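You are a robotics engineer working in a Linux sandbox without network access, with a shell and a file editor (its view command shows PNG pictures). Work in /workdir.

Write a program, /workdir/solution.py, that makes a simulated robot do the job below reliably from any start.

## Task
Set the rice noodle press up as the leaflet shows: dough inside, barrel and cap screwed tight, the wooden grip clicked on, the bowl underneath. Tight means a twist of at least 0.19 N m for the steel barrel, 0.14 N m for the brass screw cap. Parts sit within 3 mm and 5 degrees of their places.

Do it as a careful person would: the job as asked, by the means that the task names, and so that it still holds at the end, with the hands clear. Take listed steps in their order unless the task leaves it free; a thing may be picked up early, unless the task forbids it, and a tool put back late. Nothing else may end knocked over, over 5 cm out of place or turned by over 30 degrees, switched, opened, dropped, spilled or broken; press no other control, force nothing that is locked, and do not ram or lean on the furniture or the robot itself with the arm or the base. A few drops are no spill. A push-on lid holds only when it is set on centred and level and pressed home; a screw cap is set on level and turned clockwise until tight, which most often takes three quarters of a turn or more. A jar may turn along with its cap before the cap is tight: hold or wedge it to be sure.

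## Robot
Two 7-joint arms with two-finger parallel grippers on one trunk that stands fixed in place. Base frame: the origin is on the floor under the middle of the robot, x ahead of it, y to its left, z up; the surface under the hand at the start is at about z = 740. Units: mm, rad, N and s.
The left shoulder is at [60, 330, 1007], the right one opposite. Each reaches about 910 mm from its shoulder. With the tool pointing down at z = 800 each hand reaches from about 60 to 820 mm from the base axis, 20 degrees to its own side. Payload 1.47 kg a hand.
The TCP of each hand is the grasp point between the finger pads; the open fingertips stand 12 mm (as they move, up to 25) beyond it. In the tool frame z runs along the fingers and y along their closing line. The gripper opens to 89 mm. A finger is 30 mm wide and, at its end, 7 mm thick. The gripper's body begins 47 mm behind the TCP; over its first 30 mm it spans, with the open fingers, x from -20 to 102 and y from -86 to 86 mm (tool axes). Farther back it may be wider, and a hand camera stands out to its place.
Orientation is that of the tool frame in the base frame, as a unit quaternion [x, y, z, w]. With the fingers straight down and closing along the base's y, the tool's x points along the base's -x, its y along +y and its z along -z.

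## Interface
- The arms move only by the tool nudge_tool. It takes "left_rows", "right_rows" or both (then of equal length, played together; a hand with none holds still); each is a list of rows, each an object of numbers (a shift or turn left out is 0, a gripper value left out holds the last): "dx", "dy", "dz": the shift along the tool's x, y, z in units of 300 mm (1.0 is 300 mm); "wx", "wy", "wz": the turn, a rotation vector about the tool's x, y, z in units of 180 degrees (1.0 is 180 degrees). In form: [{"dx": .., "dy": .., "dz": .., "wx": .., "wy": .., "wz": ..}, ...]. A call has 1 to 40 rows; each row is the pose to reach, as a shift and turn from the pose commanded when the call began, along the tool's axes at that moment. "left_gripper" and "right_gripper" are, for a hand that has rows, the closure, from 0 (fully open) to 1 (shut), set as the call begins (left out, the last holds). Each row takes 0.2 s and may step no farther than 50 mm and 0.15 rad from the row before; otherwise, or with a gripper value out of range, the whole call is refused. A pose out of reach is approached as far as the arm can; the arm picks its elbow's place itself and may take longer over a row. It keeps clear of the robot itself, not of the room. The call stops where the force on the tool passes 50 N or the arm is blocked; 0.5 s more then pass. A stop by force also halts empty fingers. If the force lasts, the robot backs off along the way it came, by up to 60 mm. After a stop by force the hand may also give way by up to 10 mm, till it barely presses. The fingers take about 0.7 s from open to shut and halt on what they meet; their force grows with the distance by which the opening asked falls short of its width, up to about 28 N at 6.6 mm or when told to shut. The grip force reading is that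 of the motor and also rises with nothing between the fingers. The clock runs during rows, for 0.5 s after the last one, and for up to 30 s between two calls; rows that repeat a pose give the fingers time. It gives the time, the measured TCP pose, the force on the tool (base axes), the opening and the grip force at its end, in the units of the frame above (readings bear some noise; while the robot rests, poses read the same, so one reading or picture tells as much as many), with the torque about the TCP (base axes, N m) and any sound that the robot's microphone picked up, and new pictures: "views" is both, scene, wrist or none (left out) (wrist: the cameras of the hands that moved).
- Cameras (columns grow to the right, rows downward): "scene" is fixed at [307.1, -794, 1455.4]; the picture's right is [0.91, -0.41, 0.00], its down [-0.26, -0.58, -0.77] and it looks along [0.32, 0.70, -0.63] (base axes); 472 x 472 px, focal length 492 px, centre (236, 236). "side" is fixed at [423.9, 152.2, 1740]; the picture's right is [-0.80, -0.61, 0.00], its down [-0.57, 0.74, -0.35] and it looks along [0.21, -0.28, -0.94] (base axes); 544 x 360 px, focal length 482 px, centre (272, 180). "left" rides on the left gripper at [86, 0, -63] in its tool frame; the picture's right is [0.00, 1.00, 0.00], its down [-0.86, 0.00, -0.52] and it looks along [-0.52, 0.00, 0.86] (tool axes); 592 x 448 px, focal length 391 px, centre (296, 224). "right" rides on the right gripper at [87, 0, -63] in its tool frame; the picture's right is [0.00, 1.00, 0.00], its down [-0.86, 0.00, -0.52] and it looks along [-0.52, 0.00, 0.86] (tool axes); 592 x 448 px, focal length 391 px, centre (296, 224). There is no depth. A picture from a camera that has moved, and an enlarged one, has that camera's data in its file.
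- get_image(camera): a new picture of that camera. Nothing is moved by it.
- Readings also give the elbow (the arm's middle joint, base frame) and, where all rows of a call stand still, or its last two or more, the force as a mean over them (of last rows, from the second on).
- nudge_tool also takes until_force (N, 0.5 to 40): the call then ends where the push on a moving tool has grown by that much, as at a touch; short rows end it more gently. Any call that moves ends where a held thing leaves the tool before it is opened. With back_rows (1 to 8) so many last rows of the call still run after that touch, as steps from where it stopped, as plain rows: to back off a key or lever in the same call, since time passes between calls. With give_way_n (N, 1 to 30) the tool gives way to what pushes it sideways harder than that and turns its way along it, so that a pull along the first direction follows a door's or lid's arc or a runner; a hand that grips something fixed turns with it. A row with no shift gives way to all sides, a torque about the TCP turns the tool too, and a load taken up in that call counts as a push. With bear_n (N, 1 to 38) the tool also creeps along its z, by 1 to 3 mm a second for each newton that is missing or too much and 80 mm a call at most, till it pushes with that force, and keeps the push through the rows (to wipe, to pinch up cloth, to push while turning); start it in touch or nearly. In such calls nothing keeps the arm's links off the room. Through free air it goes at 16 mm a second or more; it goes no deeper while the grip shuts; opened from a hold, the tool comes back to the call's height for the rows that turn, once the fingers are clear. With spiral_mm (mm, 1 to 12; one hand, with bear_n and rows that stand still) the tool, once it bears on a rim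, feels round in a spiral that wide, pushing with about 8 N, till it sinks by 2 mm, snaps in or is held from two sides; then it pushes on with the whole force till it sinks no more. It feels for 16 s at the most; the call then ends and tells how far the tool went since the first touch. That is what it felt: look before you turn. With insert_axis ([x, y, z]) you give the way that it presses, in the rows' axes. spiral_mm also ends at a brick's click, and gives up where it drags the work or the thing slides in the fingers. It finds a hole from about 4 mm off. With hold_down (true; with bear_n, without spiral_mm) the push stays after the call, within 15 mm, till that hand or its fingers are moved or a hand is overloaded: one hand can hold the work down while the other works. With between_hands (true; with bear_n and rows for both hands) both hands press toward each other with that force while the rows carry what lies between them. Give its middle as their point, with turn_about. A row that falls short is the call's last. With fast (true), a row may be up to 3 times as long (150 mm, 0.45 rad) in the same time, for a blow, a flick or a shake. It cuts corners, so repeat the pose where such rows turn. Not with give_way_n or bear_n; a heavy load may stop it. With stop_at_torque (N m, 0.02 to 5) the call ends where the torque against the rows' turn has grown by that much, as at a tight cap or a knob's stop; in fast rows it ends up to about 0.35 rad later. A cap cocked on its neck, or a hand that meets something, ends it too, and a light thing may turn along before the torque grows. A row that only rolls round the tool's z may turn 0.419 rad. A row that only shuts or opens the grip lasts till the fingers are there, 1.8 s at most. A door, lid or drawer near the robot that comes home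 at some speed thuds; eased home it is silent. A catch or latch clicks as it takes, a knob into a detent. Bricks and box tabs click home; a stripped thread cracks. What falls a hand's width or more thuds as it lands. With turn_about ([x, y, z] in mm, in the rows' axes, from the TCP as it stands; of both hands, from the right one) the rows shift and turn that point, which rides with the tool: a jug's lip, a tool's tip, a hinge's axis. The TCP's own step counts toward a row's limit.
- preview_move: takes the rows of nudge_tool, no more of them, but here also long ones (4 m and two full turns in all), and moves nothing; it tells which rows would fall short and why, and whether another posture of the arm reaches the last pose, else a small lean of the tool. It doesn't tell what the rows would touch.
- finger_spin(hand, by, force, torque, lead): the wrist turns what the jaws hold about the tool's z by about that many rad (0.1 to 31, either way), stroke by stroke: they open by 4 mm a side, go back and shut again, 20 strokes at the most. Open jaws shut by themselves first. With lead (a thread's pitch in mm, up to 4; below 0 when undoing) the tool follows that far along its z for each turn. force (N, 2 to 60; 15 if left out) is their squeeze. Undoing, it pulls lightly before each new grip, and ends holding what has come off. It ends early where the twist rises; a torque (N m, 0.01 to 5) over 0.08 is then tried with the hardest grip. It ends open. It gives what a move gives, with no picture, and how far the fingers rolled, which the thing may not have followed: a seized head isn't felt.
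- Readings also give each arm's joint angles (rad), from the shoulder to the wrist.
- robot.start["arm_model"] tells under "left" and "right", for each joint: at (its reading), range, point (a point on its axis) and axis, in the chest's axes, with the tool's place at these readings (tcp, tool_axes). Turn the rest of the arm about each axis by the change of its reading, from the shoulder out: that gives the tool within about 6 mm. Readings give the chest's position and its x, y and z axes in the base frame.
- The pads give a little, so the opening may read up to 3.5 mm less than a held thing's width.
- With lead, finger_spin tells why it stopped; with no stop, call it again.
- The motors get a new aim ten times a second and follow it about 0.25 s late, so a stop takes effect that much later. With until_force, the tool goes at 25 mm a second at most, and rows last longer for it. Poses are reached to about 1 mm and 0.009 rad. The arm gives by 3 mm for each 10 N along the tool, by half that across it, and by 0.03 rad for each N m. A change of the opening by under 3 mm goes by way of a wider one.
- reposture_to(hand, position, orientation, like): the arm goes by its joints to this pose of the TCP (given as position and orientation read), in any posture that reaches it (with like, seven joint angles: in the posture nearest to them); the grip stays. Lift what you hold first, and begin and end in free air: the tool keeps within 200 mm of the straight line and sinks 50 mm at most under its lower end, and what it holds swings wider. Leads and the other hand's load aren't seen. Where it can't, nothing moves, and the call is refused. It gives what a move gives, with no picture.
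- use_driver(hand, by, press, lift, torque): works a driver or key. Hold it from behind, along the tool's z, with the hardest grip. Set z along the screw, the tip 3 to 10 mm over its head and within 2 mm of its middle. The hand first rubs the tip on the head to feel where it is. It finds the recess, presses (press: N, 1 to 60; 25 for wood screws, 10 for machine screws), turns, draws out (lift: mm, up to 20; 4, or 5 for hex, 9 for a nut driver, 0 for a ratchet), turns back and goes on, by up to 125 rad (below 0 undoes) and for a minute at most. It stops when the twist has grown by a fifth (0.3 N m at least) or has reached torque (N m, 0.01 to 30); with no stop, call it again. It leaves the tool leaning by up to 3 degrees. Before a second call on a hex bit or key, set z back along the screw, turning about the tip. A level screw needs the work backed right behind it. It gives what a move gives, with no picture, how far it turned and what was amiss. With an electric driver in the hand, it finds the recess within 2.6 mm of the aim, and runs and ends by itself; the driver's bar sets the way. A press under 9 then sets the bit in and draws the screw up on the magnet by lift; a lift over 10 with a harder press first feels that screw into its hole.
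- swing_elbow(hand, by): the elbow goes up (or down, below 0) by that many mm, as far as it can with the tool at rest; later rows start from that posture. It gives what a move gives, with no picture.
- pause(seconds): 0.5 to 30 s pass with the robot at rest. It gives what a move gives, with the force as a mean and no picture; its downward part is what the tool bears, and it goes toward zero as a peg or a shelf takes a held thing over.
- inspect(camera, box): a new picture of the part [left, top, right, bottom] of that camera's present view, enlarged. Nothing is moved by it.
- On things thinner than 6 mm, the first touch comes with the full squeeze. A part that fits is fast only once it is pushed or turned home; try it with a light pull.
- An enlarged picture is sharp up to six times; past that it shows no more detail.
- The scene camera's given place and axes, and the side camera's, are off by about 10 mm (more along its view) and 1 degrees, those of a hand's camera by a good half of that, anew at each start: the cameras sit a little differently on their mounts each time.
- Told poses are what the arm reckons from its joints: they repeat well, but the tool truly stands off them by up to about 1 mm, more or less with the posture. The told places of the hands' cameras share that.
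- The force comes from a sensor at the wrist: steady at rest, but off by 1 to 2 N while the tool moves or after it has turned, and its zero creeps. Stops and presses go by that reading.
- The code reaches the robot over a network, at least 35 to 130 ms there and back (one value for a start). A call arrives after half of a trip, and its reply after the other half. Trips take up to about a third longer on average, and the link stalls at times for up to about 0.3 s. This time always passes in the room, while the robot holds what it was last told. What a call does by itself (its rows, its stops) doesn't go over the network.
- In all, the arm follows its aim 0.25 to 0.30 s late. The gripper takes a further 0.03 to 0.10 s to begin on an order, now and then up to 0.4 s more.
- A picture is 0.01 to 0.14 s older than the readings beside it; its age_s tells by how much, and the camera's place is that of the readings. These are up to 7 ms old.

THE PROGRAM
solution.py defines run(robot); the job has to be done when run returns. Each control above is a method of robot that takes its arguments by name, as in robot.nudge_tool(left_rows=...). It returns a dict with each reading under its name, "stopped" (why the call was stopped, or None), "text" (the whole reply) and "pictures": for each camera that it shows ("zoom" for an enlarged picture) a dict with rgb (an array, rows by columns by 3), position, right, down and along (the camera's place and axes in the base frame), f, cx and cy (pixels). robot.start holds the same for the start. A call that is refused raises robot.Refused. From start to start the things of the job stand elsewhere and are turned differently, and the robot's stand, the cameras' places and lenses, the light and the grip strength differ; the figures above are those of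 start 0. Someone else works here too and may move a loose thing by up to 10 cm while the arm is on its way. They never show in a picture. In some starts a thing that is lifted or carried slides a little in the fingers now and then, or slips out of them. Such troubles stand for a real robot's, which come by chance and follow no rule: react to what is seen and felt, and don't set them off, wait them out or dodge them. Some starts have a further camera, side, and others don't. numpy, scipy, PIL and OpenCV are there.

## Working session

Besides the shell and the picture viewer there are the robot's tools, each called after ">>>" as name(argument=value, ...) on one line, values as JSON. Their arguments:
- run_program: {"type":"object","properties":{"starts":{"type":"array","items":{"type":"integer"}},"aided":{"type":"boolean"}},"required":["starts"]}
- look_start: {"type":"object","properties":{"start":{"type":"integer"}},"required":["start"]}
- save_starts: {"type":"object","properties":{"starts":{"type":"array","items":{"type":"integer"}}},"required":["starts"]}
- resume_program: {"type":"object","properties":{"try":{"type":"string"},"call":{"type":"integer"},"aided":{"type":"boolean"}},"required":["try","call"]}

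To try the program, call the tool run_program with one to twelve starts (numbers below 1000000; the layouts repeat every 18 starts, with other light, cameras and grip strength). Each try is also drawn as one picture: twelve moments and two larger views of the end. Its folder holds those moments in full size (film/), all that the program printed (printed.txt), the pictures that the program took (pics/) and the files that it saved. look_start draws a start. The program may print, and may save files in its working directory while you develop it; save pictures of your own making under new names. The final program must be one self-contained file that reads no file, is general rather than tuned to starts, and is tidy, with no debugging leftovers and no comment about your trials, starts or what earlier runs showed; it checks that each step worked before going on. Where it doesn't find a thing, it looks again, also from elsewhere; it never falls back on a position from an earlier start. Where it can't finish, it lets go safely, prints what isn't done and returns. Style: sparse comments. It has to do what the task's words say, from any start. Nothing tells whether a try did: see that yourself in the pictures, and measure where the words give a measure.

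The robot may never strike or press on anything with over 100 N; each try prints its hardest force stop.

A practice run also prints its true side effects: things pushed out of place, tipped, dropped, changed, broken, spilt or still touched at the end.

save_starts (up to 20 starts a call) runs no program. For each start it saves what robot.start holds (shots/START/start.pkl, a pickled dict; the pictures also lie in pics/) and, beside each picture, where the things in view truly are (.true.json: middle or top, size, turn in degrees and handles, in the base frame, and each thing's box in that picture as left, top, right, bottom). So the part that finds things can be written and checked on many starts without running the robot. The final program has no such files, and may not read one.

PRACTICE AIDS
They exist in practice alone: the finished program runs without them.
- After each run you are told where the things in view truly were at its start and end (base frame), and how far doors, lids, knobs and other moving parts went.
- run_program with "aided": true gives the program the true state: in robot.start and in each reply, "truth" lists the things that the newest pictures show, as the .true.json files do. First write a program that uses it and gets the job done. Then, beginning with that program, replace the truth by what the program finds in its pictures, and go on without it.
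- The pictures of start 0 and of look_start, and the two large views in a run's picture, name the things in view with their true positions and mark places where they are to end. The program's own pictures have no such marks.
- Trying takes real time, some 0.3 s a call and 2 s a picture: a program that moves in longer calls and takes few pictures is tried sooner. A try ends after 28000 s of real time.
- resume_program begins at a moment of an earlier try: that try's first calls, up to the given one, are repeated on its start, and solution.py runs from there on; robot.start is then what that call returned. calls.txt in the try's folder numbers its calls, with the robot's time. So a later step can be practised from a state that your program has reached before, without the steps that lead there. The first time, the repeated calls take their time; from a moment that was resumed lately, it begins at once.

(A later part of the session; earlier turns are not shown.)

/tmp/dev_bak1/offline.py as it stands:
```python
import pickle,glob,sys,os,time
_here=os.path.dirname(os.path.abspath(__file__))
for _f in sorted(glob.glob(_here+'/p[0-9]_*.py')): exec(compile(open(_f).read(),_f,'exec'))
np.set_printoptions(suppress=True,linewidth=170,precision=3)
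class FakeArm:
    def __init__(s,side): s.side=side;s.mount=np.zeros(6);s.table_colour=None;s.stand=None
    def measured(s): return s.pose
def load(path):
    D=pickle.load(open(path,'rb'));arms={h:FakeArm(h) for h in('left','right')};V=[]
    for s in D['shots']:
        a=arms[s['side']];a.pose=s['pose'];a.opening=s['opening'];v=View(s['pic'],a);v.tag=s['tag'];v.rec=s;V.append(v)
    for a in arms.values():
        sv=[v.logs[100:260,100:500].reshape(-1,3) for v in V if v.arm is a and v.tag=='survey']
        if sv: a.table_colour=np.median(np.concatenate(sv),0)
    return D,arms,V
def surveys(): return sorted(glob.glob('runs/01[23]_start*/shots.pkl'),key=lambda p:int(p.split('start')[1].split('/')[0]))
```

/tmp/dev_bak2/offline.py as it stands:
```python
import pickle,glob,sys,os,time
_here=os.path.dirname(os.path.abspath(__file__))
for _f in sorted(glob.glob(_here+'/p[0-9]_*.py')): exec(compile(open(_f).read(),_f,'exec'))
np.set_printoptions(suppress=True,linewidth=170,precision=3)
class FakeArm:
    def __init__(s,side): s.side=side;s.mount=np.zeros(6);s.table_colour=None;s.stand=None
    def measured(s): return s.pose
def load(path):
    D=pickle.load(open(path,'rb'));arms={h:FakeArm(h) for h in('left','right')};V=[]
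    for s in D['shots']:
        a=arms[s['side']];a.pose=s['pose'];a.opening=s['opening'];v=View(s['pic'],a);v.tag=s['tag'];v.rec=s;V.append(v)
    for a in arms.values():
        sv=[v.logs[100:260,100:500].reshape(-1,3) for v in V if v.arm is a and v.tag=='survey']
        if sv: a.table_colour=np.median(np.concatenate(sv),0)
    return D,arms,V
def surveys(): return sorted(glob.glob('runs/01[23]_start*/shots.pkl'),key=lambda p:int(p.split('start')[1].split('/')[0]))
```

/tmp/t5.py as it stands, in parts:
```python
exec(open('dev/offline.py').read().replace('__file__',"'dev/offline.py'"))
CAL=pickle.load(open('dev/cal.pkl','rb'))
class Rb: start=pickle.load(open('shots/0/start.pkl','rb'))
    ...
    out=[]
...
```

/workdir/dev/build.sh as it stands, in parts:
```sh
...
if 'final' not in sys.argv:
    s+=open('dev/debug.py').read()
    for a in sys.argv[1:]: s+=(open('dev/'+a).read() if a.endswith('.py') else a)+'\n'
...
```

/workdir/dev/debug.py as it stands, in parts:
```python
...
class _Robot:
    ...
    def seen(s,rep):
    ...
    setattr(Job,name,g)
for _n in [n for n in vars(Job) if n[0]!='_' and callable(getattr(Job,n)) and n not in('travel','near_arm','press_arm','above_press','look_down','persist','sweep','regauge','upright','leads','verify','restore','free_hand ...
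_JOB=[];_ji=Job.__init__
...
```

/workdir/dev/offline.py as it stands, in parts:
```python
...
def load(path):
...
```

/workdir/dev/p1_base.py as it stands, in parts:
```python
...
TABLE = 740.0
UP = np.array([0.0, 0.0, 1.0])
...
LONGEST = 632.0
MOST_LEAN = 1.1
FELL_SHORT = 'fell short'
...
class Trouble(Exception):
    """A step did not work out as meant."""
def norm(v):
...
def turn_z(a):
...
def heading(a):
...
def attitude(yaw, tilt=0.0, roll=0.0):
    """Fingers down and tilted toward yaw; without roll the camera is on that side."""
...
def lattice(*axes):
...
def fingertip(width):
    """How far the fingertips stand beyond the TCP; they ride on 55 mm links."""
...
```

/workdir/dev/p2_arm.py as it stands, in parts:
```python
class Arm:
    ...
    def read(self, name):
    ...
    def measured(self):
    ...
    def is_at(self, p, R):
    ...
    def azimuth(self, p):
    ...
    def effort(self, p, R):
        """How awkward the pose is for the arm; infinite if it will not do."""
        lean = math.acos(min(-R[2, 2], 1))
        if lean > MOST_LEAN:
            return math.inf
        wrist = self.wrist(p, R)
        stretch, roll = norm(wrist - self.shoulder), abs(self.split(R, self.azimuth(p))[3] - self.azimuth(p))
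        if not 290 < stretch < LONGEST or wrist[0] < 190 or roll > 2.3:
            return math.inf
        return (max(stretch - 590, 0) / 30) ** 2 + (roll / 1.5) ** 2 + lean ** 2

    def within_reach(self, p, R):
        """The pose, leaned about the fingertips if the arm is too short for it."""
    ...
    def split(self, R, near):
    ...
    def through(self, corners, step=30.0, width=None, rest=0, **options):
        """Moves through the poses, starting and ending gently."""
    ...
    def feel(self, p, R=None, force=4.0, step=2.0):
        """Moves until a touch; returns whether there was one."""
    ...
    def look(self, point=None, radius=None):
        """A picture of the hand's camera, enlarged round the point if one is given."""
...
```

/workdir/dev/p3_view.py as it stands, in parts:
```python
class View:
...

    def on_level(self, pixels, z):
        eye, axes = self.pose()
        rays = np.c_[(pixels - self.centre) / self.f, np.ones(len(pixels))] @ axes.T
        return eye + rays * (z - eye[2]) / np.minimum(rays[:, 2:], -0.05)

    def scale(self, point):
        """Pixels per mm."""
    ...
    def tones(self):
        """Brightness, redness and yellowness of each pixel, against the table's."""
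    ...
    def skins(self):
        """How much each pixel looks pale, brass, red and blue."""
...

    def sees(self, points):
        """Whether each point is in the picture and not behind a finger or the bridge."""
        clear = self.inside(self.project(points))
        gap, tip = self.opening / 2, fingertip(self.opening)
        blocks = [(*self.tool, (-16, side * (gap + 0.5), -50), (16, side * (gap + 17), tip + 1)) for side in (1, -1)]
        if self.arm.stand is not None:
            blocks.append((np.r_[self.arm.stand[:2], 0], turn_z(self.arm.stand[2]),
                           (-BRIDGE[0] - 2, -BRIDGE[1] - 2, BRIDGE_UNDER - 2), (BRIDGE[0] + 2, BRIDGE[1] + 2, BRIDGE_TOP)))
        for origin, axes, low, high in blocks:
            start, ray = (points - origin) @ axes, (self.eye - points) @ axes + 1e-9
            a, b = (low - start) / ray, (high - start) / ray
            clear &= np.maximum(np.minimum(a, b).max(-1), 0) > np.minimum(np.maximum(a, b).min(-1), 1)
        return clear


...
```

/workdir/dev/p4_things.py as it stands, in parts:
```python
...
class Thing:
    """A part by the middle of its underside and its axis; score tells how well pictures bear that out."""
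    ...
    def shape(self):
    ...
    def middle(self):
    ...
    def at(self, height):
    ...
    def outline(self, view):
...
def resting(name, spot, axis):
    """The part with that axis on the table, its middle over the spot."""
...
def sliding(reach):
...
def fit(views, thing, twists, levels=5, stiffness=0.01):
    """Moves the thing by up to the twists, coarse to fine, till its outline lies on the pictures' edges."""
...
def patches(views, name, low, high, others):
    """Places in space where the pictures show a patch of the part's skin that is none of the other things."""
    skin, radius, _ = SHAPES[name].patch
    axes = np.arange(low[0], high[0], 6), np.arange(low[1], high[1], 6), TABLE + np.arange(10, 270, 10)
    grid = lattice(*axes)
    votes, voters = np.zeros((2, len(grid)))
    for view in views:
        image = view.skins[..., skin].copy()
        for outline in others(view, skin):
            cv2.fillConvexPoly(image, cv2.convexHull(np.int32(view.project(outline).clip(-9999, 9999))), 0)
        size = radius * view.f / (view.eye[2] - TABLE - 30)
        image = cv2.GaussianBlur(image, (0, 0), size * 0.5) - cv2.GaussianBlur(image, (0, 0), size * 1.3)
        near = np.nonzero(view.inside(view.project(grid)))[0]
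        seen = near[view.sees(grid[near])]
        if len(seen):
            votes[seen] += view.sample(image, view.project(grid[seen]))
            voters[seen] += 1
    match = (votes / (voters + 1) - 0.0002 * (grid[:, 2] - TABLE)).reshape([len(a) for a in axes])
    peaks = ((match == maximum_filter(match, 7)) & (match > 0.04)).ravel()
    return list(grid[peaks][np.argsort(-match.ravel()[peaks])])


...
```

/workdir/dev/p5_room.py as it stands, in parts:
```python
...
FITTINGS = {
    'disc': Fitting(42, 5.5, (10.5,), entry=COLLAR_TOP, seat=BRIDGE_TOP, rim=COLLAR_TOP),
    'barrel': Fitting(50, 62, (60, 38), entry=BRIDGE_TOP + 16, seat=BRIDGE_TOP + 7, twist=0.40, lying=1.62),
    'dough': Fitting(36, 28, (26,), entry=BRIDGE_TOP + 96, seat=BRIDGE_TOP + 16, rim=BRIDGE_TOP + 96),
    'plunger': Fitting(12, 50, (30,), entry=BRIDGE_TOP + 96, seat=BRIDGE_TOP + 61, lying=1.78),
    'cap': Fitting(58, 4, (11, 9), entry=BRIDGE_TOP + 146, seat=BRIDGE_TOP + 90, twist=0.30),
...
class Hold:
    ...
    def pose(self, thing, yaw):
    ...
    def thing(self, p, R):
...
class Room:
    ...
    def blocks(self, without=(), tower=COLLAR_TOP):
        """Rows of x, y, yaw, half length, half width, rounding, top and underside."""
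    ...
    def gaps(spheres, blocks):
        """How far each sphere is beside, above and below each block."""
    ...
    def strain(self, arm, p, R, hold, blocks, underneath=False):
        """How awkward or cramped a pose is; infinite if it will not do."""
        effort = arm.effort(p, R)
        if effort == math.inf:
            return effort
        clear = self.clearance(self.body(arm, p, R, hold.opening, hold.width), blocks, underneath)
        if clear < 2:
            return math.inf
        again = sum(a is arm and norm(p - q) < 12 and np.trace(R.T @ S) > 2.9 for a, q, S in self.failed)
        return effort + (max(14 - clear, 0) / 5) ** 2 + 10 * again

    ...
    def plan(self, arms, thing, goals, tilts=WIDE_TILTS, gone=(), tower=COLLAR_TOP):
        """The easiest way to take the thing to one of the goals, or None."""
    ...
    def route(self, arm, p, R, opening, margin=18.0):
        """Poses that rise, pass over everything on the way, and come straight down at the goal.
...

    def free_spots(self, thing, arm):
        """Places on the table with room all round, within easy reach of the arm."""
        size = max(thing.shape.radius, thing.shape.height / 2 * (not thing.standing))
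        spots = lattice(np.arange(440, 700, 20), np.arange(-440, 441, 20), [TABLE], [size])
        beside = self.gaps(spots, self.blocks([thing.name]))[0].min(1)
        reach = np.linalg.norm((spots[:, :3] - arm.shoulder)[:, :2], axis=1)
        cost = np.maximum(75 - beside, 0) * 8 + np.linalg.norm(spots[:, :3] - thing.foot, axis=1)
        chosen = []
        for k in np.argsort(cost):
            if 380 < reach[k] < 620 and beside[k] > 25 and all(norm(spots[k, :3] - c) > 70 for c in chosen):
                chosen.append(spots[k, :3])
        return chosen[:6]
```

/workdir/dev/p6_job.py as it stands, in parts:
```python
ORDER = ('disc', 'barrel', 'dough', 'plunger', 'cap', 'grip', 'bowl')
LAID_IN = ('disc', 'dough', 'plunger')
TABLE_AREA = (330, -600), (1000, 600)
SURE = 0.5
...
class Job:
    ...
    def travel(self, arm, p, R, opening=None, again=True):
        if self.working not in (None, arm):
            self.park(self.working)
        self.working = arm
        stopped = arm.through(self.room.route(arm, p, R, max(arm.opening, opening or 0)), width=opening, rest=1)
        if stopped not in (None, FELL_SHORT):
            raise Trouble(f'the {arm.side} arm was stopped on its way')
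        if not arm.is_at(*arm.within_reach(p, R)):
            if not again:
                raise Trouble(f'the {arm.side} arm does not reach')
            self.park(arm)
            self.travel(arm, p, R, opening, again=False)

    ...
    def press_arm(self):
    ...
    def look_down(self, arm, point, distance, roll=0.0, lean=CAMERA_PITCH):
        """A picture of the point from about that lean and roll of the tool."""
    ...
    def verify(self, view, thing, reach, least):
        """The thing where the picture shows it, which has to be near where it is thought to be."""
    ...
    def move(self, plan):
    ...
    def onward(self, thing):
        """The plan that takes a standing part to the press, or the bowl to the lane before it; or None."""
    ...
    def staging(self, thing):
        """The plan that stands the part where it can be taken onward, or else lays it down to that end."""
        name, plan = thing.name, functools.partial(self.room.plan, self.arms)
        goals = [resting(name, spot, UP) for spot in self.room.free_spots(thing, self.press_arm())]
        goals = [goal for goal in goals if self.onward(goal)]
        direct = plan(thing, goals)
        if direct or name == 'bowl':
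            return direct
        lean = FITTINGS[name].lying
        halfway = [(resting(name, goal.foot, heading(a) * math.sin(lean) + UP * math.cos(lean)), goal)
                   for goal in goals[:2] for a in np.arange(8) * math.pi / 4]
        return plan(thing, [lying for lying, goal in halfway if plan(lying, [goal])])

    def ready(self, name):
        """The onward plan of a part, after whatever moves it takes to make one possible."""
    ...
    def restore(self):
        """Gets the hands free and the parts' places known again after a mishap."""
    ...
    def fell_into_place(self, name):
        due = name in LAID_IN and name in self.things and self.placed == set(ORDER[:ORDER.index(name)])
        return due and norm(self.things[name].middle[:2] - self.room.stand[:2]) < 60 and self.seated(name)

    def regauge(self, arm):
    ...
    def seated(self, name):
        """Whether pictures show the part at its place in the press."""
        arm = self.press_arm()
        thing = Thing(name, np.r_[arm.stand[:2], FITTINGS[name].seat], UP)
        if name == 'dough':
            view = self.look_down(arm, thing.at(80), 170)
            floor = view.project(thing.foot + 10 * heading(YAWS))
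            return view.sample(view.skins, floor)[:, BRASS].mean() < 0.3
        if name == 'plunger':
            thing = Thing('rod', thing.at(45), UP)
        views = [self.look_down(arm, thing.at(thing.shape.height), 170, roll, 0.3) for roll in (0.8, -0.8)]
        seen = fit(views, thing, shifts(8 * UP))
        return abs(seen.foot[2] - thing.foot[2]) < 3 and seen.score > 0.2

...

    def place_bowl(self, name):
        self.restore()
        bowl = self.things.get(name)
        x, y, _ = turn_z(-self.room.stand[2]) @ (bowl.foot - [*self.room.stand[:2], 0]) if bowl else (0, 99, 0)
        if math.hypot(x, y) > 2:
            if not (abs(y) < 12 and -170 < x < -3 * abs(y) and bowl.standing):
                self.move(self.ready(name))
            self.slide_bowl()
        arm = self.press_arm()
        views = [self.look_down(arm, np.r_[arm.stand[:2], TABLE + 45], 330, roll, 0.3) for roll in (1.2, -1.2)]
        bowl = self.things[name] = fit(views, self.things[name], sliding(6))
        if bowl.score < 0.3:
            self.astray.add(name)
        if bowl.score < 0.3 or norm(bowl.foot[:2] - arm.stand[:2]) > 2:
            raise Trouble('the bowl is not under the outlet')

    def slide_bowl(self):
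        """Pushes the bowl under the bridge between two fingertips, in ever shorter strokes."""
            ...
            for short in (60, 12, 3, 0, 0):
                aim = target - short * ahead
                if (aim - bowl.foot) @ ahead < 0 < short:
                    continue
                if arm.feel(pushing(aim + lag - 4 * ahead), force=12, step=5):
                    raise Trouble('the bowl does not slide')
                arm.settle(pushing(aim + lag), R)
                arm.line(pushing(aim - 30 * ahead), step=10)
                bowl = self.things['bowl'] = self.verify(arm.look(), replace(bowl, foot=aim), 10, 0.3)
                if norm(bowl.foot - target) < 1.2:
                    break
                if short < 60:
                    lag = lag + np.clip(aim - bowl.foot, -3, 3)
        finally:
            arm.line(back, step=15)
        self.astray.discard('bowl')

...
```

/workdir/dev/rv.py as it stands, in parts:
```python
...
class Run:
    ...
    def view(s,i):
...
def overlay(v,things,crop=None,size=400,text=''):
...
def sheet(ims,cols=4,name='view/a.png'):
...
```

View /workdir/start0/pics/000_scene.png

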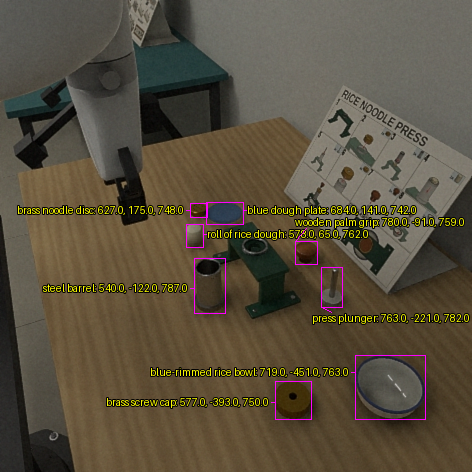

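```bash
cd /workdir; grep -v onward runs/021_start2/log.txt | cut -c1-200 | sed -n 1,75p; cat /tmp/t7.py; python3 - <<'E'
import pickle
R=pickle.load(open('runs/021_start2/rec.pkl','rb'))
for n,name,k,text in R['calls']:
    if name=='reposture_to':
        print(n,k); print('\n'.join(l for l in text.split('\n') if 'joint' in l or 'stop' in l or l.startswith('t:') or not l.startswith(('left','right','chest','truth')))[:600])
E
```

```text
   0    0.0  > survey
  30   78.2  plate[637.7 227.4 740. ]^0 s0.97 m43 bowl[ 624.6 -448.   740. ]^0 s0.91 m70 cap[ 596.  -263.4  740. ]^0 s1.00 m50 disc[459.1 242.9 740. ]^0 s0.85 m42 grip[ 917.1 -286.8  740. ]^0 s0.96 m2
  30   78.2  left [649.02  -0.21  -0.  ] [-0.06 -5.21  3.73 -0.   -0.   -0.  ]
  30   78.2  right [650.08   0.09   0.  ] [  2.41   4.23 -13.75   0.01   0.    -0.01]
  30   78.2  > ready dough
  30   78.2    > search dough
  30   78.2      > examine dough [641.4 135.6 762.5]
  38   99.0      < examine dough[641.6 118.8 757.7]^88 s0.96 m61 | err [-1.5 -0.7  0.4] tilt 90 age 0
  38   99.0    < search True 
  38   99.0    > staging dough[641.6 118.8 757.9]^88 s0.96 m61
  38   99.0    < staging plan(L hold(dough 1.08 o51) yaw 1.6 cost 6.0 -> dough[500.  40. 740.]^0 s0.00 m0) 
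  38   99.0    > pick plan(L hold(dough 1.08 o51) yaw 1.6 cost 6.0 -> dough[500.  40. 740.]^0 s0.00 m0)
  41  121.0      fit verify dough s=0.84 m=59 foot [641.8 118.7 758. ] d [ 0.2 -0.1  0.1] da 0.000 lean 88.2 | err [-1.3 -0.8  0.8] prior [-1.5 -0.7  0.6] tilt 90
  45  126.1      fit verify dough s=0.75 m=52 foot [641.6 118.6 758.2] d [-0.2 -0.1  0.2] da 0.000 lean 88.2 | err [-1.5 -0.9  0.9] prior [-1.3 -0.8  0.8] tilt 90
  46  128.2    > set_down L [489.6  46.  782.3] R
  48  138.4      stop: row 13 (left hand): touch  [490.0, 45.4, 782.6] [0.3, -0.1, 0.0] 35.1
  51  141.2      fit verify dough s=1.00 m=75 foot [501.7  39.  740. ] d [ 1.3 -0.4  0. ] da 0.000 lean 0.0 | err [-1.3  1.   0.5] prior [-2.6  1.4  0.5] tilt 180
  51  141.2  > ready plunger
  51  141.2  > ready cap
  51  141.2  > ready grip
  51  141.2    > staging grip[ 917.1 -286.8  740. ]^0 s0.96 m25
  51  141.2    < staging plan(R hold(grip 0.96 o63) yaw 0.3 cost 6.2 -> grip[540. 340. 740.]^0 s0.00 m0) 
  51  141.2    > pick plan(R hold(grip 0.96 o63) yaw 0.3 cost 6.2 -> grip[540. 340. 740.]^0 s0.00 m0)
  53  155.4      reposture [-0.63, -0.733, 0.094, 2.447, 0.086, 1.227, -0.122] None
  56  162.4      fit verify grip s=1.00 m=60 foot [ 916.5 -286.4  740. ] d [-0.6  0.3  0. ] da 0.000 lean 0.0 | err [-0.5 -0.4  0. ] prior [ 0.1 -0.8  0. ] tilt 0
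  62  169.3      fit verify grip s=0.99 m=58 foot [ 916.8 -286.2  740. ] d [0.3 0.3 0. ] da 0.000 lean 0.0 | err [-0.2 -0.2  0. ] prior [-0.5 -0.4  0. ] tilt 0
  63  171.1    > set_down R [535.  334.  772.9] R
  67  186.0      REFUSED reposture_to it found no way there; nothing moved
  69  194.0    ! set_down the right arm does not reach
  69  194.0  ! ready the right arm does not reach
  69  194.0  > ready grip
  70  194.8    > set_down R [ 909.5 -289.   773.1] R
  72  202.2      stop: row 9 (right hand): the held thing left the tool thud [687.2, -329.9, 955.6] [-0.6, -1.5, 1.2] 0.0
  72  202.2    ! set_down the right arm was stopped on its way back
  72  202.2  ! ready the right arm was stopped on its way back
  72  202.2  > ready grip
  74  204.7    > search grip
  74  204.7      > examine grip [ 691.5 -325.5  762.6]
  77  217.0        reposture [-0.641, -0.737, 0.101, 2.449, 0.094, 1.227, -0.129] None
  87  245.4      reposture [-0.625, -0.73, 0.089, 2.443, 0.086, 1.23, -0.127] None
 104  273.6      > examine grip [ 720. -546.  920.]
 112  295.0      < examine grip[ 709.9 -648.2  777.6]^179 s0.77 m96 | err [-0.3  0.  -0.4] tilt 180 age 0
 112  295.0      > examine grip [ 709.7 -648.   758.6]
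 120  324.2      < examine grip[ 710.  -648.   777.9]^180 s0.82 m97 | err [ 0.   0.  -0.1] tilt 180 age 0
 120  324.2    < search True 
 120  324.2    > staging grip[ 710. -648.  778.]^180 s0.82 m97
 120  324.2    < staging plan(R hold(grip -2.16 o63) yaw 0.5 cost 4.7 -> grip[ 473.4 -426.6  764. ]^90 s0.00 m0) 
 120  324.2    > pick plan(R hold(grip -2.16 o63) yaw 0.5 cost 4.7 -> grip[ 473.4 -426.6  764. ]^90 s0.00 m0)
 123  355.7      fit verify grip s=0.54 m=46 foot [ 710.2 -648.1  778.1] d [ 0.2 -0.1  0.1] da 0.000 lean 180.0 | err [ 0.2 -0.1  0.1] prior [0. 0. 0.] tilt 180
 127  360.4      fit verify grip s=0.47 m=42 foot [ 709.9 -647.7  777.9] d [-0.4  0.4 -0.2] da 0.000 lean 180.0 | err [-0.1  0.3 -0.1] prior [ 0.2 -0.1  0.1] tilt 180
 128  362.4    > set_down R [ 468.5 -431.5  772.9] R
 130  371.4      stop: row 12 (right hand): touch  [468.3, -431.4, 773.6] [0.3, -0.1, 0.2] 47.7
 132  374.8    > search grip
 132  374.8      > examine grip [ 459.8 -439.9  764.7]
 141  396.5      < examine grip[ 462.4 -421.2  766.1]^96 s0.91 m89 | err [ 0.1 -0.5  0. ] tilt 97 age 0
 141  396.5    < search True 
 141  396.5    > staging grip[ 462.4 -421.2  766.5]^96 s0.91 m89
 141  396.5    < staging plan(R hold(grip -0.60 o63) yaw -5.4 cost 3.2 -> grip[ 460. -420.  740.]^0 s0.00 m0) 
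 141  396.5    > pick plan(R hold(grip -0.60 o63) yaw -5.4 cost 3.2 -> grip[ 460. -420.  740.]^0 s0.00 m0)
 143  410.8      fit verify grip s=0.91 m=45 foot [ 462.3 -420.9  766.6] d [-0.2  0.3  0.1] da 0.000 lean 96.3 | err [-0.1 -0.2  0.5] prior [ 0.1 -0.5  0.5] tilt 97
 147  416.1      fit verify grip s=0.80 m=52 foot [ 462.5 -420.9  766.7] d [0.2 0.  0.1] da 0.000 lean 96.3 | err [ 0.2 -0.2  0.6] prior [-0.1 -0.2  0.5] tilt 97
 148  418.1    > set_down R [ 462.6 -422.2  775.4] R
 150  427.4      stop: row 13 (right hand): touch  [462.6, -421.3, 775.9] [0.1, 0.0, -0.4] 47.4
 153  430.4      fit verify grip s=0.82 m=61 foot [ 458.2 -418.   740. ] d [-1.9  1.1  0. ] da 0.000 lean 0.0 | err [-1.8  1.   0. ] prior [ 0.  -0.2  0. ] tilt 0
 153  430.4  > seated disc
 157  440.6    fit seated disc s=0.00 m=16 foot [650.1   0.1 820.5] d [ 0.   0.  -4.5] da 0.000 lean 0.0 | err [ 189.1 -243.9   80.5] prior [ 189.1 -243.9   85. ] tilt 0
 157  440.6  < seated False 
 157  440.6  NEGATIVE False
 157  440.6  > fit_part disc
 157  440.6    > ready disc
 157  440.6    > pick plan(L hold(disc 0.08 o57) yaw -0.2 cost 0.0 -> disc[650.1   0.1 849. ]^0 s0.00 m0)
 161  451.2      fit verify disc s=0.97 m=83 foot [459.7 243.4 740. ] d [0.6 0.5 0. ] da 0.000 lean 0.0 | err [-1.3 -0.6  0. ] prior [-1.9 -1.1  0. ] tilt 0
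 165  455.4      fit verify disc s=0.92 m=75 foot [459.5 243.2 740. ] d [-0.2 -0.2  0. ] da 0.000 lean 0.0 | err [-1.5 -0.8  0. ] prior [-1.3 -0.6  0. ] tilt 0
 166  457.3    > insert L -0.52
 168  461.3      fit regauge disc s=0.74 m=55 foot [649.4  -0.2 849.9] d [0.  0.  0.8] da 0.000 lean 0.3 | err [-0.6 -1.2  0.9] prior [-0.6 -1.2  0.1] tilt 0
exec(open('dev/offline.py').read().replace('__file__',"'dev/offline.py'"))
import re
class Rb: start=pickle.load(open('shots/0/start.pkl','rb'))
J=Job(Rb);A={a.side:a for a in J.arms}
D=sum((pickle.load(open(f,'rb')) for f in glob.glob('runs/022_*/reach.pkl')),[])
print(D[0][3]);print(D[0][4].keys())
C=collections.Counter(re.sub(r'[-\d.]+','#',d[3])[:230] for d in D)
for k,n in C.most_common(12): print(n,k)
print(Rb.start['arm_model']['right'])
print()
def feat(a,p,R):
    w=a.wrist(p,R);return (-a.sign*a.azimuth(w),a.stretch(p,R),w[2],math.acos(-R[2,2]),a.sign*(a.split(R,a.azimuth(p))[3]-a.azimuth(p)))
for d in D:
    if 'short' in d[3]: print(d[0][0],d[1].round(),'across %.2f str %.0f wz %.0f lean %.2f roll %.2f'%feat(A[d[0]],d[1],d[2]),d[3][d[3].index('('):][:60].replace('(1 is at the shoulder)',''))
F=np.array([feat(A[d[0]],d[1],d[2]) for d in D]);bad=np.array(['short' in d[3] for d in D])
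for lo in np.arange(0.2,1.3,0.1):
    m=(F[:,0]>=lo)&(F[:,0]<lo+.1);print('%.1f'%lo,m.sum(),bad[m].sum())
# joint 1 in real moves
rows=[]
for path in glob.glob('runs/02[1]_*/rec.pkl')+glob.glob('runs/01[6-9]_*/rec.pkl'):
    try: r=pickle.load(open(path,'rb'))
    except Exception: continue
    for v in r['views']:
        a=A[v['side']];rows.append((*feat(a,*v['tool']),*(v['q']*[-a.sign,1,1,1,1,1,1])))
rows=np.array(rows)
for lo in np.arange(0.0,1.0,0.1):
    m=(rows[:,0]>=lo)&(rows[:,0]<lo+.1)
    if m.any(): print('%.1f'%lo,m.sum(),'j1',np.percentile(rows[m,5],[0,50,90,100]).round(2),'j3',np.percentile(abs(rows[m,7]),[50,90,100]).round(2))
53 {'hand': 'left', 'position': [340.0, 480.0, 1060.0], 'like': [-0.5, -0.8, 0.0, 2.3, 0.0, 1.3, 0.0], 'orientation': [0.9699241968220723, 0.22199175962111434, 0.09731702623588663, -0.02227347040725667]}
t: 155.4
left_joint angles: [-0.63, -0.733, 0.094, 2.447, 0.086, 1.227, -0.122]
right_joint angles: [0.534, -1.0, -0.634, 2.396, -0.63, 1.466, 0.569]
77 {'hand': 'right', 'position': [340.0, -480.0, 1060.0], 'like': [-0.5, -0.8, 0.0, 2.3, 0.0, 1.3, 0.0], 'orientation': [0.9699241968220723, -0.22199175962111434, 0.09731702623588663, 0.02227347040725667]}
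t: 217.0
left_joint angles: [-0.628, -0.733, 0.094, 2.447, 0.086, 1.225, -0.12]
right_joint angles: [-0.641, -0.737, 0.101, 2.449, 0.094, 1.227, -0.129]
87 {'hand': 'right', 'position': [340.0, -480.0, 1060.0], 'like': [-0.5, -0.8, 0.0, 2.3, 0.0, 1.3, 0.0], 'orientation': [0.9699241968220723, -0.22199175962111434, 0.09731702623588663, 0.02227347040725667]}
t: 245.4
left_joint angles: [-0.627, -0.733, 0.094, 2.447, 0.086, 1.227, -0.12]
right_joint angles: [-0.625, -0.73, 0.089, 2.443, 0.086, 1.23, -0.127]
```

```bash
cd /workdir; cat > /tmp/t8.py <<'E'
exec(open('/workdir/dev/rv.py').read())
ims=[]
for path in sorted(glob.glob('runs/021_*')):
    r=Run(path)
    for i,rec in enumerate(r.rec['views']):
        t=rec['truth'].get('bowl')
        if t and abs(rec['opening']-56)<3 and t['centre'][0]>560 and abs(t['centre'][1]-rec['stand'][1])<15:
            v=r.view(i);c=np.array(t['centre'],float);b=Thing('bowl',np.r_[c[:2]+[2,-1.5],TABLE],UP)
            o=fit([v],b,sliding(10))
            print(path[5:],rec['n'],'vis %.2f'%v.sees(b.outline(v)).mean(),'s %.2f'%o.score,'true',c[:2],'stand',rec['stand'][:2],'err',(o.foot-c)[:2])
            ims.append(overlay(v,[o],size=380))
sheet(ims[:8],4)
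E
python3 /tmp/t8.py; python3 /tmp/t7.py | tail -60 | cut -c1-150
```

```text
021_start12 188 vis 0.59 s 0.75 true [592.   1.] stand [649.665   0.997] err [0.281 0.062]
021_start12 192 vis 0.49 s 0.76 true [639.   1.] stand [649.665   0.997] err [0.125 0.375]
021_start12 196 vis 0.40 s 0.73 true [648.   1.] stand [649.665   0.997] err [0.125 0.062]
021_start12 200 vis 0.36 s 0.78 true [651.   1.] stand [649.665   0.997] err [-0.188  1.   ]
021_start14 210 vis 0.56 s 0.77 true [591.   1.] stand [650.129   0.404] err [-0.188  0.062]
021_start14 216 vis 0.49 s 0.67 true [639.   0.] stand [650.129   0.404] err [0.594 1.   ]
021_start14 220 vis 0.44 s 0.68 true [647.   0.] stand [650.129   0.404] err [0.594 1.   ]
021_start14 224 vis 0.40 s 0.74 true [650.   1.] stand [650.129   0.404] err [1.062 0.219]
021_start15 216 vis 0.60 s 0.88 true [591.  -1.] stand [650.166   0.05 ] err [0.906 0.375]
021_start15 220 vis 0.48 s 0.83 true [639.   0.] stand [650.166   0.05 ] err [1.062 0.062]
021_start15 224 vis 0.38 s 0.86 true [648.   0.] stand [650.166   0.05 ] err [ 1.062 -0.094]
021_start15 228 vis 0.35 s 0.79 true [651.   0.] stand [650.166   0.05 ] err [0.75  0.062]
021_start2 431 vis 0.61 s 0.80 true [591.   1.] stand [650.078   0.087] err [ 1.375 -0.25 ]
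021_start2 436 vis 0.48 s 0.80 true [637.   0.] stand [650.078   0.087] err [1.375 0.375]
021_start2 440 vis 0.40 s 0.76 true [647.   1.] stand [650.078   0.087] err [ 0.906 -0.406]
021_start2 444 vis 0.39 s 0.75 true [650.   1.] stand [650.078   0.087] err [ 0.75  -0.875]
every row is in reach
dict_keys(['stopped', 'every row is in reach'])
1382 every row is in reach
6 left hand would fall short: row #, # (row #: joint # at its end (# is at the shoulder); short by # mm and # rad; another posture of the arm reaches 
4 right hand would fall short: row #, # (row #: joint # at its end (# is at the shoulder); short by # mm and # rad; another posture of the arm reaches
2 left hand would fall short: row #, # (row #: the arm is stretched; short by # mm and # rad; another posture of the arm reaches the last pose)
1 right hand would fall short: row #, #, # (row #: joint #, # at its end (# is at the shoulder); short by # mm and # rad; another posture of the arm r
1 right hand would fall short: row #, # (row #: joint #, # at its end (# is at the shoulder); short by # mm and # rad; another posture of the arm reac
1 right hand would fall short: row # (row #: joint # at its end (# is at the shoulder); short by # mm and # rad; another posture of the arm reaches th
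1 left hand would fall short: row #, #, # (row #: joint # at its end (# is at the shoulder); short by # mm and # rad; another posture of the arm reach
1 left hand would fall short: row # (row #: the arm is stretched; short by # mm and # rad; another posture of the arm reaches the last pose)
1 right hand would fall short: row #, #, # (row #: joint # at its end (# is at the shoulder); short by # mm and # rad; another posture of the arm reac
{'at': [1.34425, -0.67858, -0.71454, 2.0087, -0.42673, 1.67011, -2.437], 'range': [[-3.05433, 3.05433], [-2.02458, 2.05949], [-3.05433, 3.05433], [-0.

r [468. 151. 751.] across 1.03 str 476 wz 933 lean 0.63 roll -1.96 (row 8: joint 7 at its end ; short by 
l [477.  10. 750.] across 0.64 str 535 wz 1008 lean 0.33 roll -2.12 (row 8: joint 7 at its end ; short by 
l [ 411. -221.  763.] across 0.75 str 545 wz 942 lean 0.77 roll -1.76 (row 8: the arm is stretched; short by 30.0 mm and 1.885 rad
l [517. -19. 760.] across 0.82 str 608 wz 997 lean 0.59 roll -2.21 (row 8: joint 7 at its end ; short by 
r [416.  79. 770.] across 1.01 str 560 wz 1014 lean 0.50 roll -2.26 (row 7: joint 2, 7 at its end ; short 
l [ 512. -241.  799.] across 0.93 str 631 wz 1037 lean 0.12 roll -2.02 (row 8: joint 7 at its end ; short by 
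r [456. -61. 975.] across 0.53 str 477 wz 1226 lean 0.14 roll -2.10 (row 8: joint 7 at its end ; short by 
l [424. -39. 962.] across 0.90 str 546 wz 1215 lean 0.32 roll -1.99 (row 8: joint 7 at its end ; short by 
l [424. -53. 751.] across 0.84 str 534 wz 1009 lean 0.32 roll -1.94 (row 8: joint 7 at its end ; short by 
r [468. -42. 951.] across 0.93 str 581 wz 1138 lean 0.87 roll -2.16 (row 8: joint 2, 7 at its end ; short 
r [511.  74. 764.] across 0.79 str 407 wz 911 lean 0.70 roll -2.24 (row 8: joint 7 at its end ; short by 
l [ 412. -168.  931.] across 0.65 str 617 wz 1113 lean 0.82 roll -2.27 (row 7: joint 7 at its end ; short by 
r [453. 142. 762.] across 0.75 str 438 wz 932 lean 0.65 roll -1.96 (row 8: joint 7 at its end ; short by 
l [ 636. -141.  967.] across 0.53 str 551 wz 1098 lean 0.83 roll -2.28 (row 8: the arm is stretched; short by 41.0 mm and 2.74 rad;
l [447.  26. 907.] across 0.61 str 464 wz 1159 lean 0.13 roll -2.05 (row 8: joint 7 at its end ; short by 
l [ 503. -305.  789.] across 0.88 str 632 wz 998 lean 0.39 roll -1.95 (row 8: the arm is stretched; short by 56.0 mm and 3.107 rad
r [446. 116. 775.] across 0.79 str 536 wz 1025 lean 0.18 roll -1.98 (row 8: joint 7 at its end ; short by 
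r [408. 224. 987.] across 0.78 str 605 wz 1188 lean 0.59 roll -2.16 (row 7: joint 7 at its end ; short by 
0.2 88 0
0.3 86 0
0.4 96 0
0.5 83 2
0.6 72 3
0.7 81 5
0.8 64 4
0.9 46 2
1.0 29 2
1.1 10 0
1.2 11 0Traceback (most recent call last):
  File "/tmp/t7.py", line 24, in <module>
    a=A[v['side']];rows.append((*feat(a,*v['tool']),*(v['q']*[-a.sign,1,1,1,1,1,1])))
                                 ~~~~^^^^^^^^^^^^^^
  File "/tmp/t7.py", line 12, in feat
    w=a.wrist(p,R);return (-a.sign*a.azimuth(w),a.stretch(p,R),w[2],math.acos(-R[2,2]),a.sign*(a.split(R,a.azimuth(p))[3]-a.azimuth(p)))
                                                                    ~~~~~~~~~^^^^^^^^^
ValueError: math domain error
```

```bash
cd /workdir/dev; cp -r /workdir/dev /tmp/dev_bak3; python3 - <<'E'
import re
def sub(f,a,b,n=1):
    s=open(f).read();assert s.count(a)==n,(f,a,s.count(a));open(f,'w').write(s.replace(a,b))
# arm
sub('p2_arm.py','''        lean = math.acos(min(-R[2, 2], 1))
        if lean > MOST_LEAN:
            return math.inf
        wrist = self.wrist(p, R)
        stretch, roll = norm(wrist - self.shoulder), abs(self.split(R, self.azimuth(p))[3] - self.azimuth(p))
        if not 290 < stretch < LONGEST or wrist[0] < 190 or roll > 2.3:
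            return math.inf
        return (max(stretch - 590, 0) / 30) ** 2 + (roll / 1.5) ** 2 + lean ** 2
''','''        if -R[2, 2] < math.cos(MOST_LEAN):
            return math.inf
        wrist = self.wrist(p, R)
        stretch, across = norm(wrist - self.shoulder), max(-self.sign * self.azimuth(wrist) - 0.4, 0)
        roll = self.sign * (self.split(R, self.azimuth(p))[3] - self.azimuth(p))
        if not 290 < stretch < LONGEST or wrist[0] < 190 or not (-1.7 if across else -2.3) < roll < 2.3:
            return math.inf
        return (max(stretch - 590, 0) / 30) ** 2 + (roll / 1.5) ** 2 + (across / 0.4) ** 2 + 2 * (1 + R[2, 2])
''')
# view
sub('p3_view.py','''    def on_level(self, pixels, z):
        eye, axes = self.pose()
        rays = np.c_[(pixels - self.centre) / self.f, np.ones(len(pixels))] @ axes.T
        return eye + rays * (z - eye[2]) / np.minimum(rays[:, 2:], -0.05)

''','')
sub('p3_view.py','''    def sees(self, points):''','''    def table(self):
        """A mask of the table with what is on it."""
        wood = (abs(self.tones[..., 1:]) < [0.06, 0.12]).all(-1).astype(np.uint8)
        wood = cv2.morphologyEx(wood, cv2.MORPH_OPEN, np.ones((9, 9), np.uint8))
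        return cv2.fillConvexPoly(wood, cv2.convexHull(cv2.findNonZero(wood)), 1) if wood.any() else wood

    def sees(self, points):''')
sub('p4_things.py','image = view.skins[..., skin].copy()\n','image = view.skins[..., skin] * view.table()\n')
# room
sub('p5_room.py','norm(p - q) < 12 and','norm(p - q) < 25 and')
s=open('p5_room.py').read();i=s.index('    def free_spots')
open('p5_room.py','w').write(s[:i]+'''    def free_spots(self, thing, arms):
        """Places on the table with room all round and within easy reach, the nearest first."""
        size = max(thing.shape.radius, thing.shape.height / 2 * (not thing.standing))
        spots = lattice(np.arange(440, 700, 20), np.arange(-440, 441, 20), [TABLE])
        beside = self.gaps(np.c_[spots, np.full(len(spots), size)], self.blocks([thing.name]))[0].min(1)
        cost = np.maximum(75 - beside, 0) * 8 + np.linalg.norm(spots - thing.foot, axis=1)
        chosen = []
        for k in np.argsort(cost):
            near = any(380 < norm((spots[k] - arm.shoulder)[:2]) < 620 for arm in arms)
            if near and beside[k] > 25 and all(norm(spots[k] - other) > 70 for other in chosen):
                chosen.append(spots[k])
                yield spots[k]
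''')
# job
sub('p6_job.py','TABLE_AREA = (330, -600), (1000, 600)','TABLE_AREA = (330, -660), (1000, 660)')
sub('p6_job.py','''        stopped = arm.through(self.room.route(arm, p, R, max(arm.opening, opening or 0)), width=opening, rest=1)
        if stopped not in (None, FELL_SHORT):
            raise Trouble(f'the {arm.side} arm was stopped on its way')
        if not arm.is_at(*arm.within_reach(p, R)):
            if not again:
''','''        route = self.room.route(arm, p, R, max(arm.opening, opening or 0))
        # The fingers move only when they are clear of everything.
        must_rise = opening is not None and abs(opening - arm.opening) > 3 and route[0][0][2] > arm.p[2] + 2
        stopped = must_rise and arm.through(route[:1]) or arm.through(route, width=opening, rest=1)
        if stopped not in (None, FELL_SHORT):
            raise Trouble(f'the {arm.side} arm was stopped on its way')
        if not arm.is_at(*arm.within_reach(p, R)):
            if not again:
                self.room.failed.append((arm, p, R))
''')
sub('p6_job.py','''        goals = [resting(name, spot, UP) for spot in self.room.free_spots(thing, self.press_arm())]
        goals = [goal for goal in goals if self.onward(goal)]
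        direct = plan(thing, goals)
        if direct or name == 'bowl':
            return direct
        lean = FITTINGS[name].lying
        halfway = [(resting(name, goal.foot, heading(a) * math.sin(lean) + UP * math.cos(lean)), goal)
                   for goal in goals[:2] for a in np.arange(8) * math.pi / 4]
        return plan(thing, [lying for lying, goal in halfway if plan(lying, [goal])])
''','''        goals = (resting(name, spot, UP) for spot in self.room.free_spots(thing, self.arms))
        goals = list(itertools.islice(filter(self.onward, goals), 5))
        direct = plan(thing, goals)
        if direct or name == 'bowl':
            return direct
        lean = FITTINGS[name].lying
        halfway = [plan(resting(name, goal.foot, heading(a) * math.sin(lean) + UP * math.cos(lean)), [goal])
                   for goal in goals[:2] for a in np.arange(8) * math.pi / 4]
        return plan(thing, [later.start for later in sorted(filter(None, halfway), key=lambda later: later.cost)])
''')
sub('p6_job.py','''        due = name in LAID_IN and name in self.things and self.placed == set(ORDER[:ORDER.index(name)])
        return due and norm(self.things[name].middle[:2] - self.room.stand[:2]) < 60 and self.seated(name)
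''','''        due = name in LAID_IN and self.placed == set(ORDER[:ORDER.index(name)])
        far = name in self.things and norm(self.things[name].middle[:2] - self.room.stand[:2]) > 60
        return due and not far and self.seated(name)
''')
sub('p6_job.py','''        """Whether pictures show the part at its place in the press."""''','''        """Whether the part is seen, or felt, at its place in the press."""''')
sub('p6_job.py','''            thing = Thing('rod', thing.at(45), UP)
''','''            p = thing.at(thing.shape.height + fingertip(0))
            self.travel(arm, p + 45 * UP, attitude(arm.azimuth(p)), 0)
            return arm.feel(p - 8 * UP) and abs(arm.measured()[0][2] - p[2]) < 4
''')
sub('p6_job.py',"abs(seen.foot[2] - thing.foot[2]) < 3 and seen.score > 0.2","abs(seen.foot[2] - thing.foot[2]) < 3 and seen.score > 0.4")
sub('p6_job.py','''                bowl = self.things['bowl'] = self.verify(arm.look(), replace(bowl, foot=aim), 10, 0.3)
''','''                seen = fit([arm.look()], replace(bowl, foot=aim), sliding(10))
                bowl = self.things['bowl'] = seen if seen.score > 0.4 else replace(bowl, foot=aim)
''')
s=open('p6_job.py').read();i=s.index('    def place_bowl');j=s.index("        arm = self.press_arm()\n        views = [self.look_down(arm, np.r_[arm.stand[:2], TABLE + 45]")
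open('p6_job.py','w').write(s[:i]+'''    def in_lane(self, bowl):
        """Whether a straight push can take the bowl under the outlet."""
        x, y, _ = turn_z(-self.room.stand[2]) @ (bowl.foot - [*self.room.stand[:2], 0])
        return bowl.standing and abs(y) < 12 and -170 < x < -3 * abs(y)

    def place_bowl(self, name):
        self.restore()
        if name not in self.things or not self.in_lane(self.things[name]):
            self.move(self.ready(name))
        self.slide_bowl()
'''+s[j:])
sub('debug.py',"'fell_into_place','let_go','move')]","'fell_into_place','let_go','move','onward','in_lane')]")
E
sed -n '/def in_lane/,/def persist/p' p6_job.py
cd /workdir; cat > /tmp/t9.py <<'E'
exec(open('/workdir/dev/rv.py').read())
r=Run('runs/021_start5');ims=[]
for i,rec in enumerate(r.rec['views']):
    if 181<rec['n']<208:
        v=r.view(i);m=v.table();im=(255*(v.rgb/255)**.7*(0.4+0.6*m[...,None])).astype(np.uint8);ims.append(cv2.resize(im,(355,269)))
print(len(ims));sheet(ims[:12],4)
E
python3 /tmp/t9.py; python3 /tmp/t5.py
```

```text
    def in_lane(self, bowl):
        """Whether a straight push can take the bowl under the outlet."""
        x, y, _ = turn_z(-self.room.stand[2]) @ (bowl.foot - [*self.room.stand[:2], 0])
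        return bowl.standing and abs(y) < 12 and -170 < x < -3 * abs(y)

    def place_bowl(self, name):
        self.restore()
        if name not in self.things or not self.in_lane(self.things[name]):
            self.move(self.ready(name))
        self.slide_bowl()
        arm = self.press_arm()
        views = [self.look_down(arm, np.r_[arm.stand[:2], TABLE + 45], 330, roll, 0.3) for roll in (1.2, -1.2)]
        bowl = self.things[name] = fit(views, self.things[name], sliding(6))
        if bowl.score < 0.3:
            self.astray.add(name)
        if bowl.score < 0.3 or norm(bowl.foot[:2] - arm.stand[:2]) > 2:
            raise Trouble('the bowl is not under the outlet')

    def slide_bowl(self):
        """Pushes the bowl under the bridge between two fingertips, in ever shorter strokes."""
        arm = self.press_arm()
        target, R = np.r_[arm.stand[:2], TABLE], attitude(arm.stand[2], 0.8)
        ahead = heading(arm.stand[2])

        def pushing(centre):
            return centre - 39 * ahead + 32 * UP - fingertip(56) * R[:, 2] - 15 * R[:, 0]

        bowl = self.things['bowl']
        back = pushing(bowl.foot - max(30, 110 + (bowl.foot - target) @ ahead) * ahead)
        self.travel(arm, back + 60 * UP, R, 56)
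        self.verify(arm.look(), bowl, 10, 0.3)
        self.astray.add('bowl')
        if arm.feel(back, force=6, step=5):
            raise Trouble('something is in the way to the bowl')
        lag = 0 * ahead
        try:
            for short in (60, 12, 3, 0, 0):
                aim = target - short * ahead
                if (aim - bowl.foot) @ ahead < 0 < short:
                    continue
                if arm.feel(pushing(aim + lag - 4 * ahead), force=12, step=5):
                    raise Trouble('the bowl does not slide')
                arm.settle(pushing(aim + lag), R)
                arm.line(pushing(aim - 30 * ahead), step=10)
                seen = fit([arm.look()], replace(bowl, foot=aim), sliding(10))
                bowl = self.things['bowl'] = seen if seen.score > 0.4 else replace(bowl, foot=aim)
                if norm(bowl.foot - target) < 1.2:
                    break
                if short < 60:
                    lag = lag + np.clip(aim - bowl.foot, -3, 3)
        finally:
            arm.line(back, step=15)
        self.astray.discard('bowl')

    def persist(self, step, *arguments):
12
0/ dis l 0.32/15 c0.9|bar r 0.00/15 c0.0|dou r 0.08/15 c0.4|plu r 0.16/15 c0.1|cap r 0.08/15 c0.0|gri r 0.40/15 c3.0|bow r -0.00/24 c1.0 [ 34. 241.] 3.8
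1/ dis l 0.08/15 c0.2|bar l 0.24/15 c2.3|dou l 0.24/15 c0.3|plu r 0.24/15 c0.3|cap r 0.24/15 c0.3|gri r 0.32/15 c0.4|bow r -0.00/24 c1.2 [102. 202.] 4.4
2/ dis l 0.08/15 c0.2|bar l 0.16/15 c0.2|dou l 0.24/15 c0.4|plu r 0.24/15 c0.3|cap r 0.24/15 c0.3|*gri r 1.08/15 c5.8|bow r -0.00/24 c1.2 [-13. 227.] 6.2
3/ dis l 0.16/15 c0.4|bar l 0.32/15 c0.6|dou l 0.32/15 c0.6|plu r 0.40/15 c0.7|cap r 0.16/15 c0.1|gri r 0.16/15 c0.4|bow r 0.18/24 c1.0 [ 71. 265.] 4.3
4/ dis l 0.32/15 c2.1|bar l 0.32/15 c0.9|*dou r 0.18/15 c0.3|plu r 0.08/15 c0.0|cap r 0.08/15 c0.0|gri r 0.16/15 c0.1|bow r 0.18/24 c1.0 [ 81. 211.] 5.9
5/ dis l 0.08/15 c0.2|bar l 0.16/15 c0.2|dou l 0.24/15 c0.3|plu l 0.40/8 c7.3|cap r 0.24/15 c0.3|gri r 0.24/15 c0.3|bow r -0.00/24 c1.2 [ 81. 212.] 5.8
6/ dis l 0.40/15 c1.3|bar r 0.24/15 c0.7|dou l 0.16/15 c0.1|plu r 0.32/15 c0.6|cap r 0.32/15 c0.6|gri r 0.32/15 c0.6|bow r 0.36/24 c1.6 [ 80. 210.] 7.1
7/ dis r 0.08/15 c0.6|bar l 0.32/15 c0.9|dou r 0.08/15 c0.1|plu r 0.08/15 c0.1|cap r 0.08/15 c0.0|gri r 0.40/15 c6.2|bow r -0.00/24 c1.0 [ 81. 209.] 5.1
8/ dis l 0.08/15 c0.0|bar l 0.00/15 c0.0|dou l 0.00/15 c0.0|plu l 0.40/15 c1.4|cap l 0.00/15 c0.0|gri l 0.24/15 c0.2|bow l -0.00/24 c1.0 [ 81. 211.] 4.5
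9/ dis l 0.08/15 c0.1|bar l 0.00/15 c0.0|dou l 0.00/15 c0.0|plu l 0.00/15 c0.7|cap l 0.00/15 c0.1|gri l 0.16/15 c0.2|bow l 0.48/24 c2.4 [ 80. 210.] 4.2
10 dis l 0.32/15 c0.3|bar l 0.08/15 c0.0|*dou l 0.00/15 c6.8|plu r 0.32/15 c0.6|cap r 0.32/15 c0.7|gri r 0.32/15 c0.6|bow r -0.00/24 c1.6 [ 81. 210.] 8.0
11 dis l 0.16/15 c0.1|bar l 0.00/15 c0.0|dou l 0.08/15 c0.0|plu l 0.40/15 c0.7|cap l 0.08/15 c0.1|gri l 0.40/15 c6.2|bow r 0.36/24 c2.0 [ 80. 212.] 4.9
12 dis l 0.08/15 c0.2|bar l 0.16/15 c0.2|dou l 0.24/15 c0.3|plu l 0.40/15 c0.9|cap r 0.24/15 c0.3|gri r 0.24/15 c0.3|bow r 0.18/24 c1.2 [ 80. 210.] 3.8
13 dis l 0.08/15 c0.2|bar l 0.16/15 c0.2|dou l 0.40/15 c0.9|plu l 0.24/15 c0.3|cap r 0.24/15 c0.5|gri r 0.24/15 c0.3|bow r -0.00/24 c1.2 [ 81. 211.] 4.4
14 dis l 0.08/15 c0.2|bar l 0.32/15 c0.6|dou l 0.16/15 c0.3|plu l 0.24/15 c0.4|cap r 0.24/15 c0.5|gri r 0.24/15 c0.3|bow r -0.00/24 c1.2 [ 79. 211.] 6.4
15 dis l 0.08/15 c0.2|bar l 0.16/15 c0.2|dou l 0.24/15 c0.3|plu r 0.24/15 c0.3|*cap l 0.18/15 c7.8|gri l 0.24/15 c0.4|bow r -0.00/24 c1.2 [  6. 178.] 5.9
16 dis l 0.08/15 c0.2|bar l 0.16/15 c0.3|dou l 0.24/15 c0.3|plu l 0.32/15 c0.5|cap r 0.24/15 c0.3|gri r 0.24/15 c0.3|bow r 0.36/24 c1.3 [ 80. 210.] 5.2
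17 dis l 0.24/15 c2.0|bar l 0.16/15 c0.2|dou l 0.24/15 c0.3|plu r 0.24/15 c0.8|cap r 0.24/15 c0.3|gri l 0.32/15 c0.5|bow r -0.00/24 c1.2 [ 80. 210.] 3.9
```

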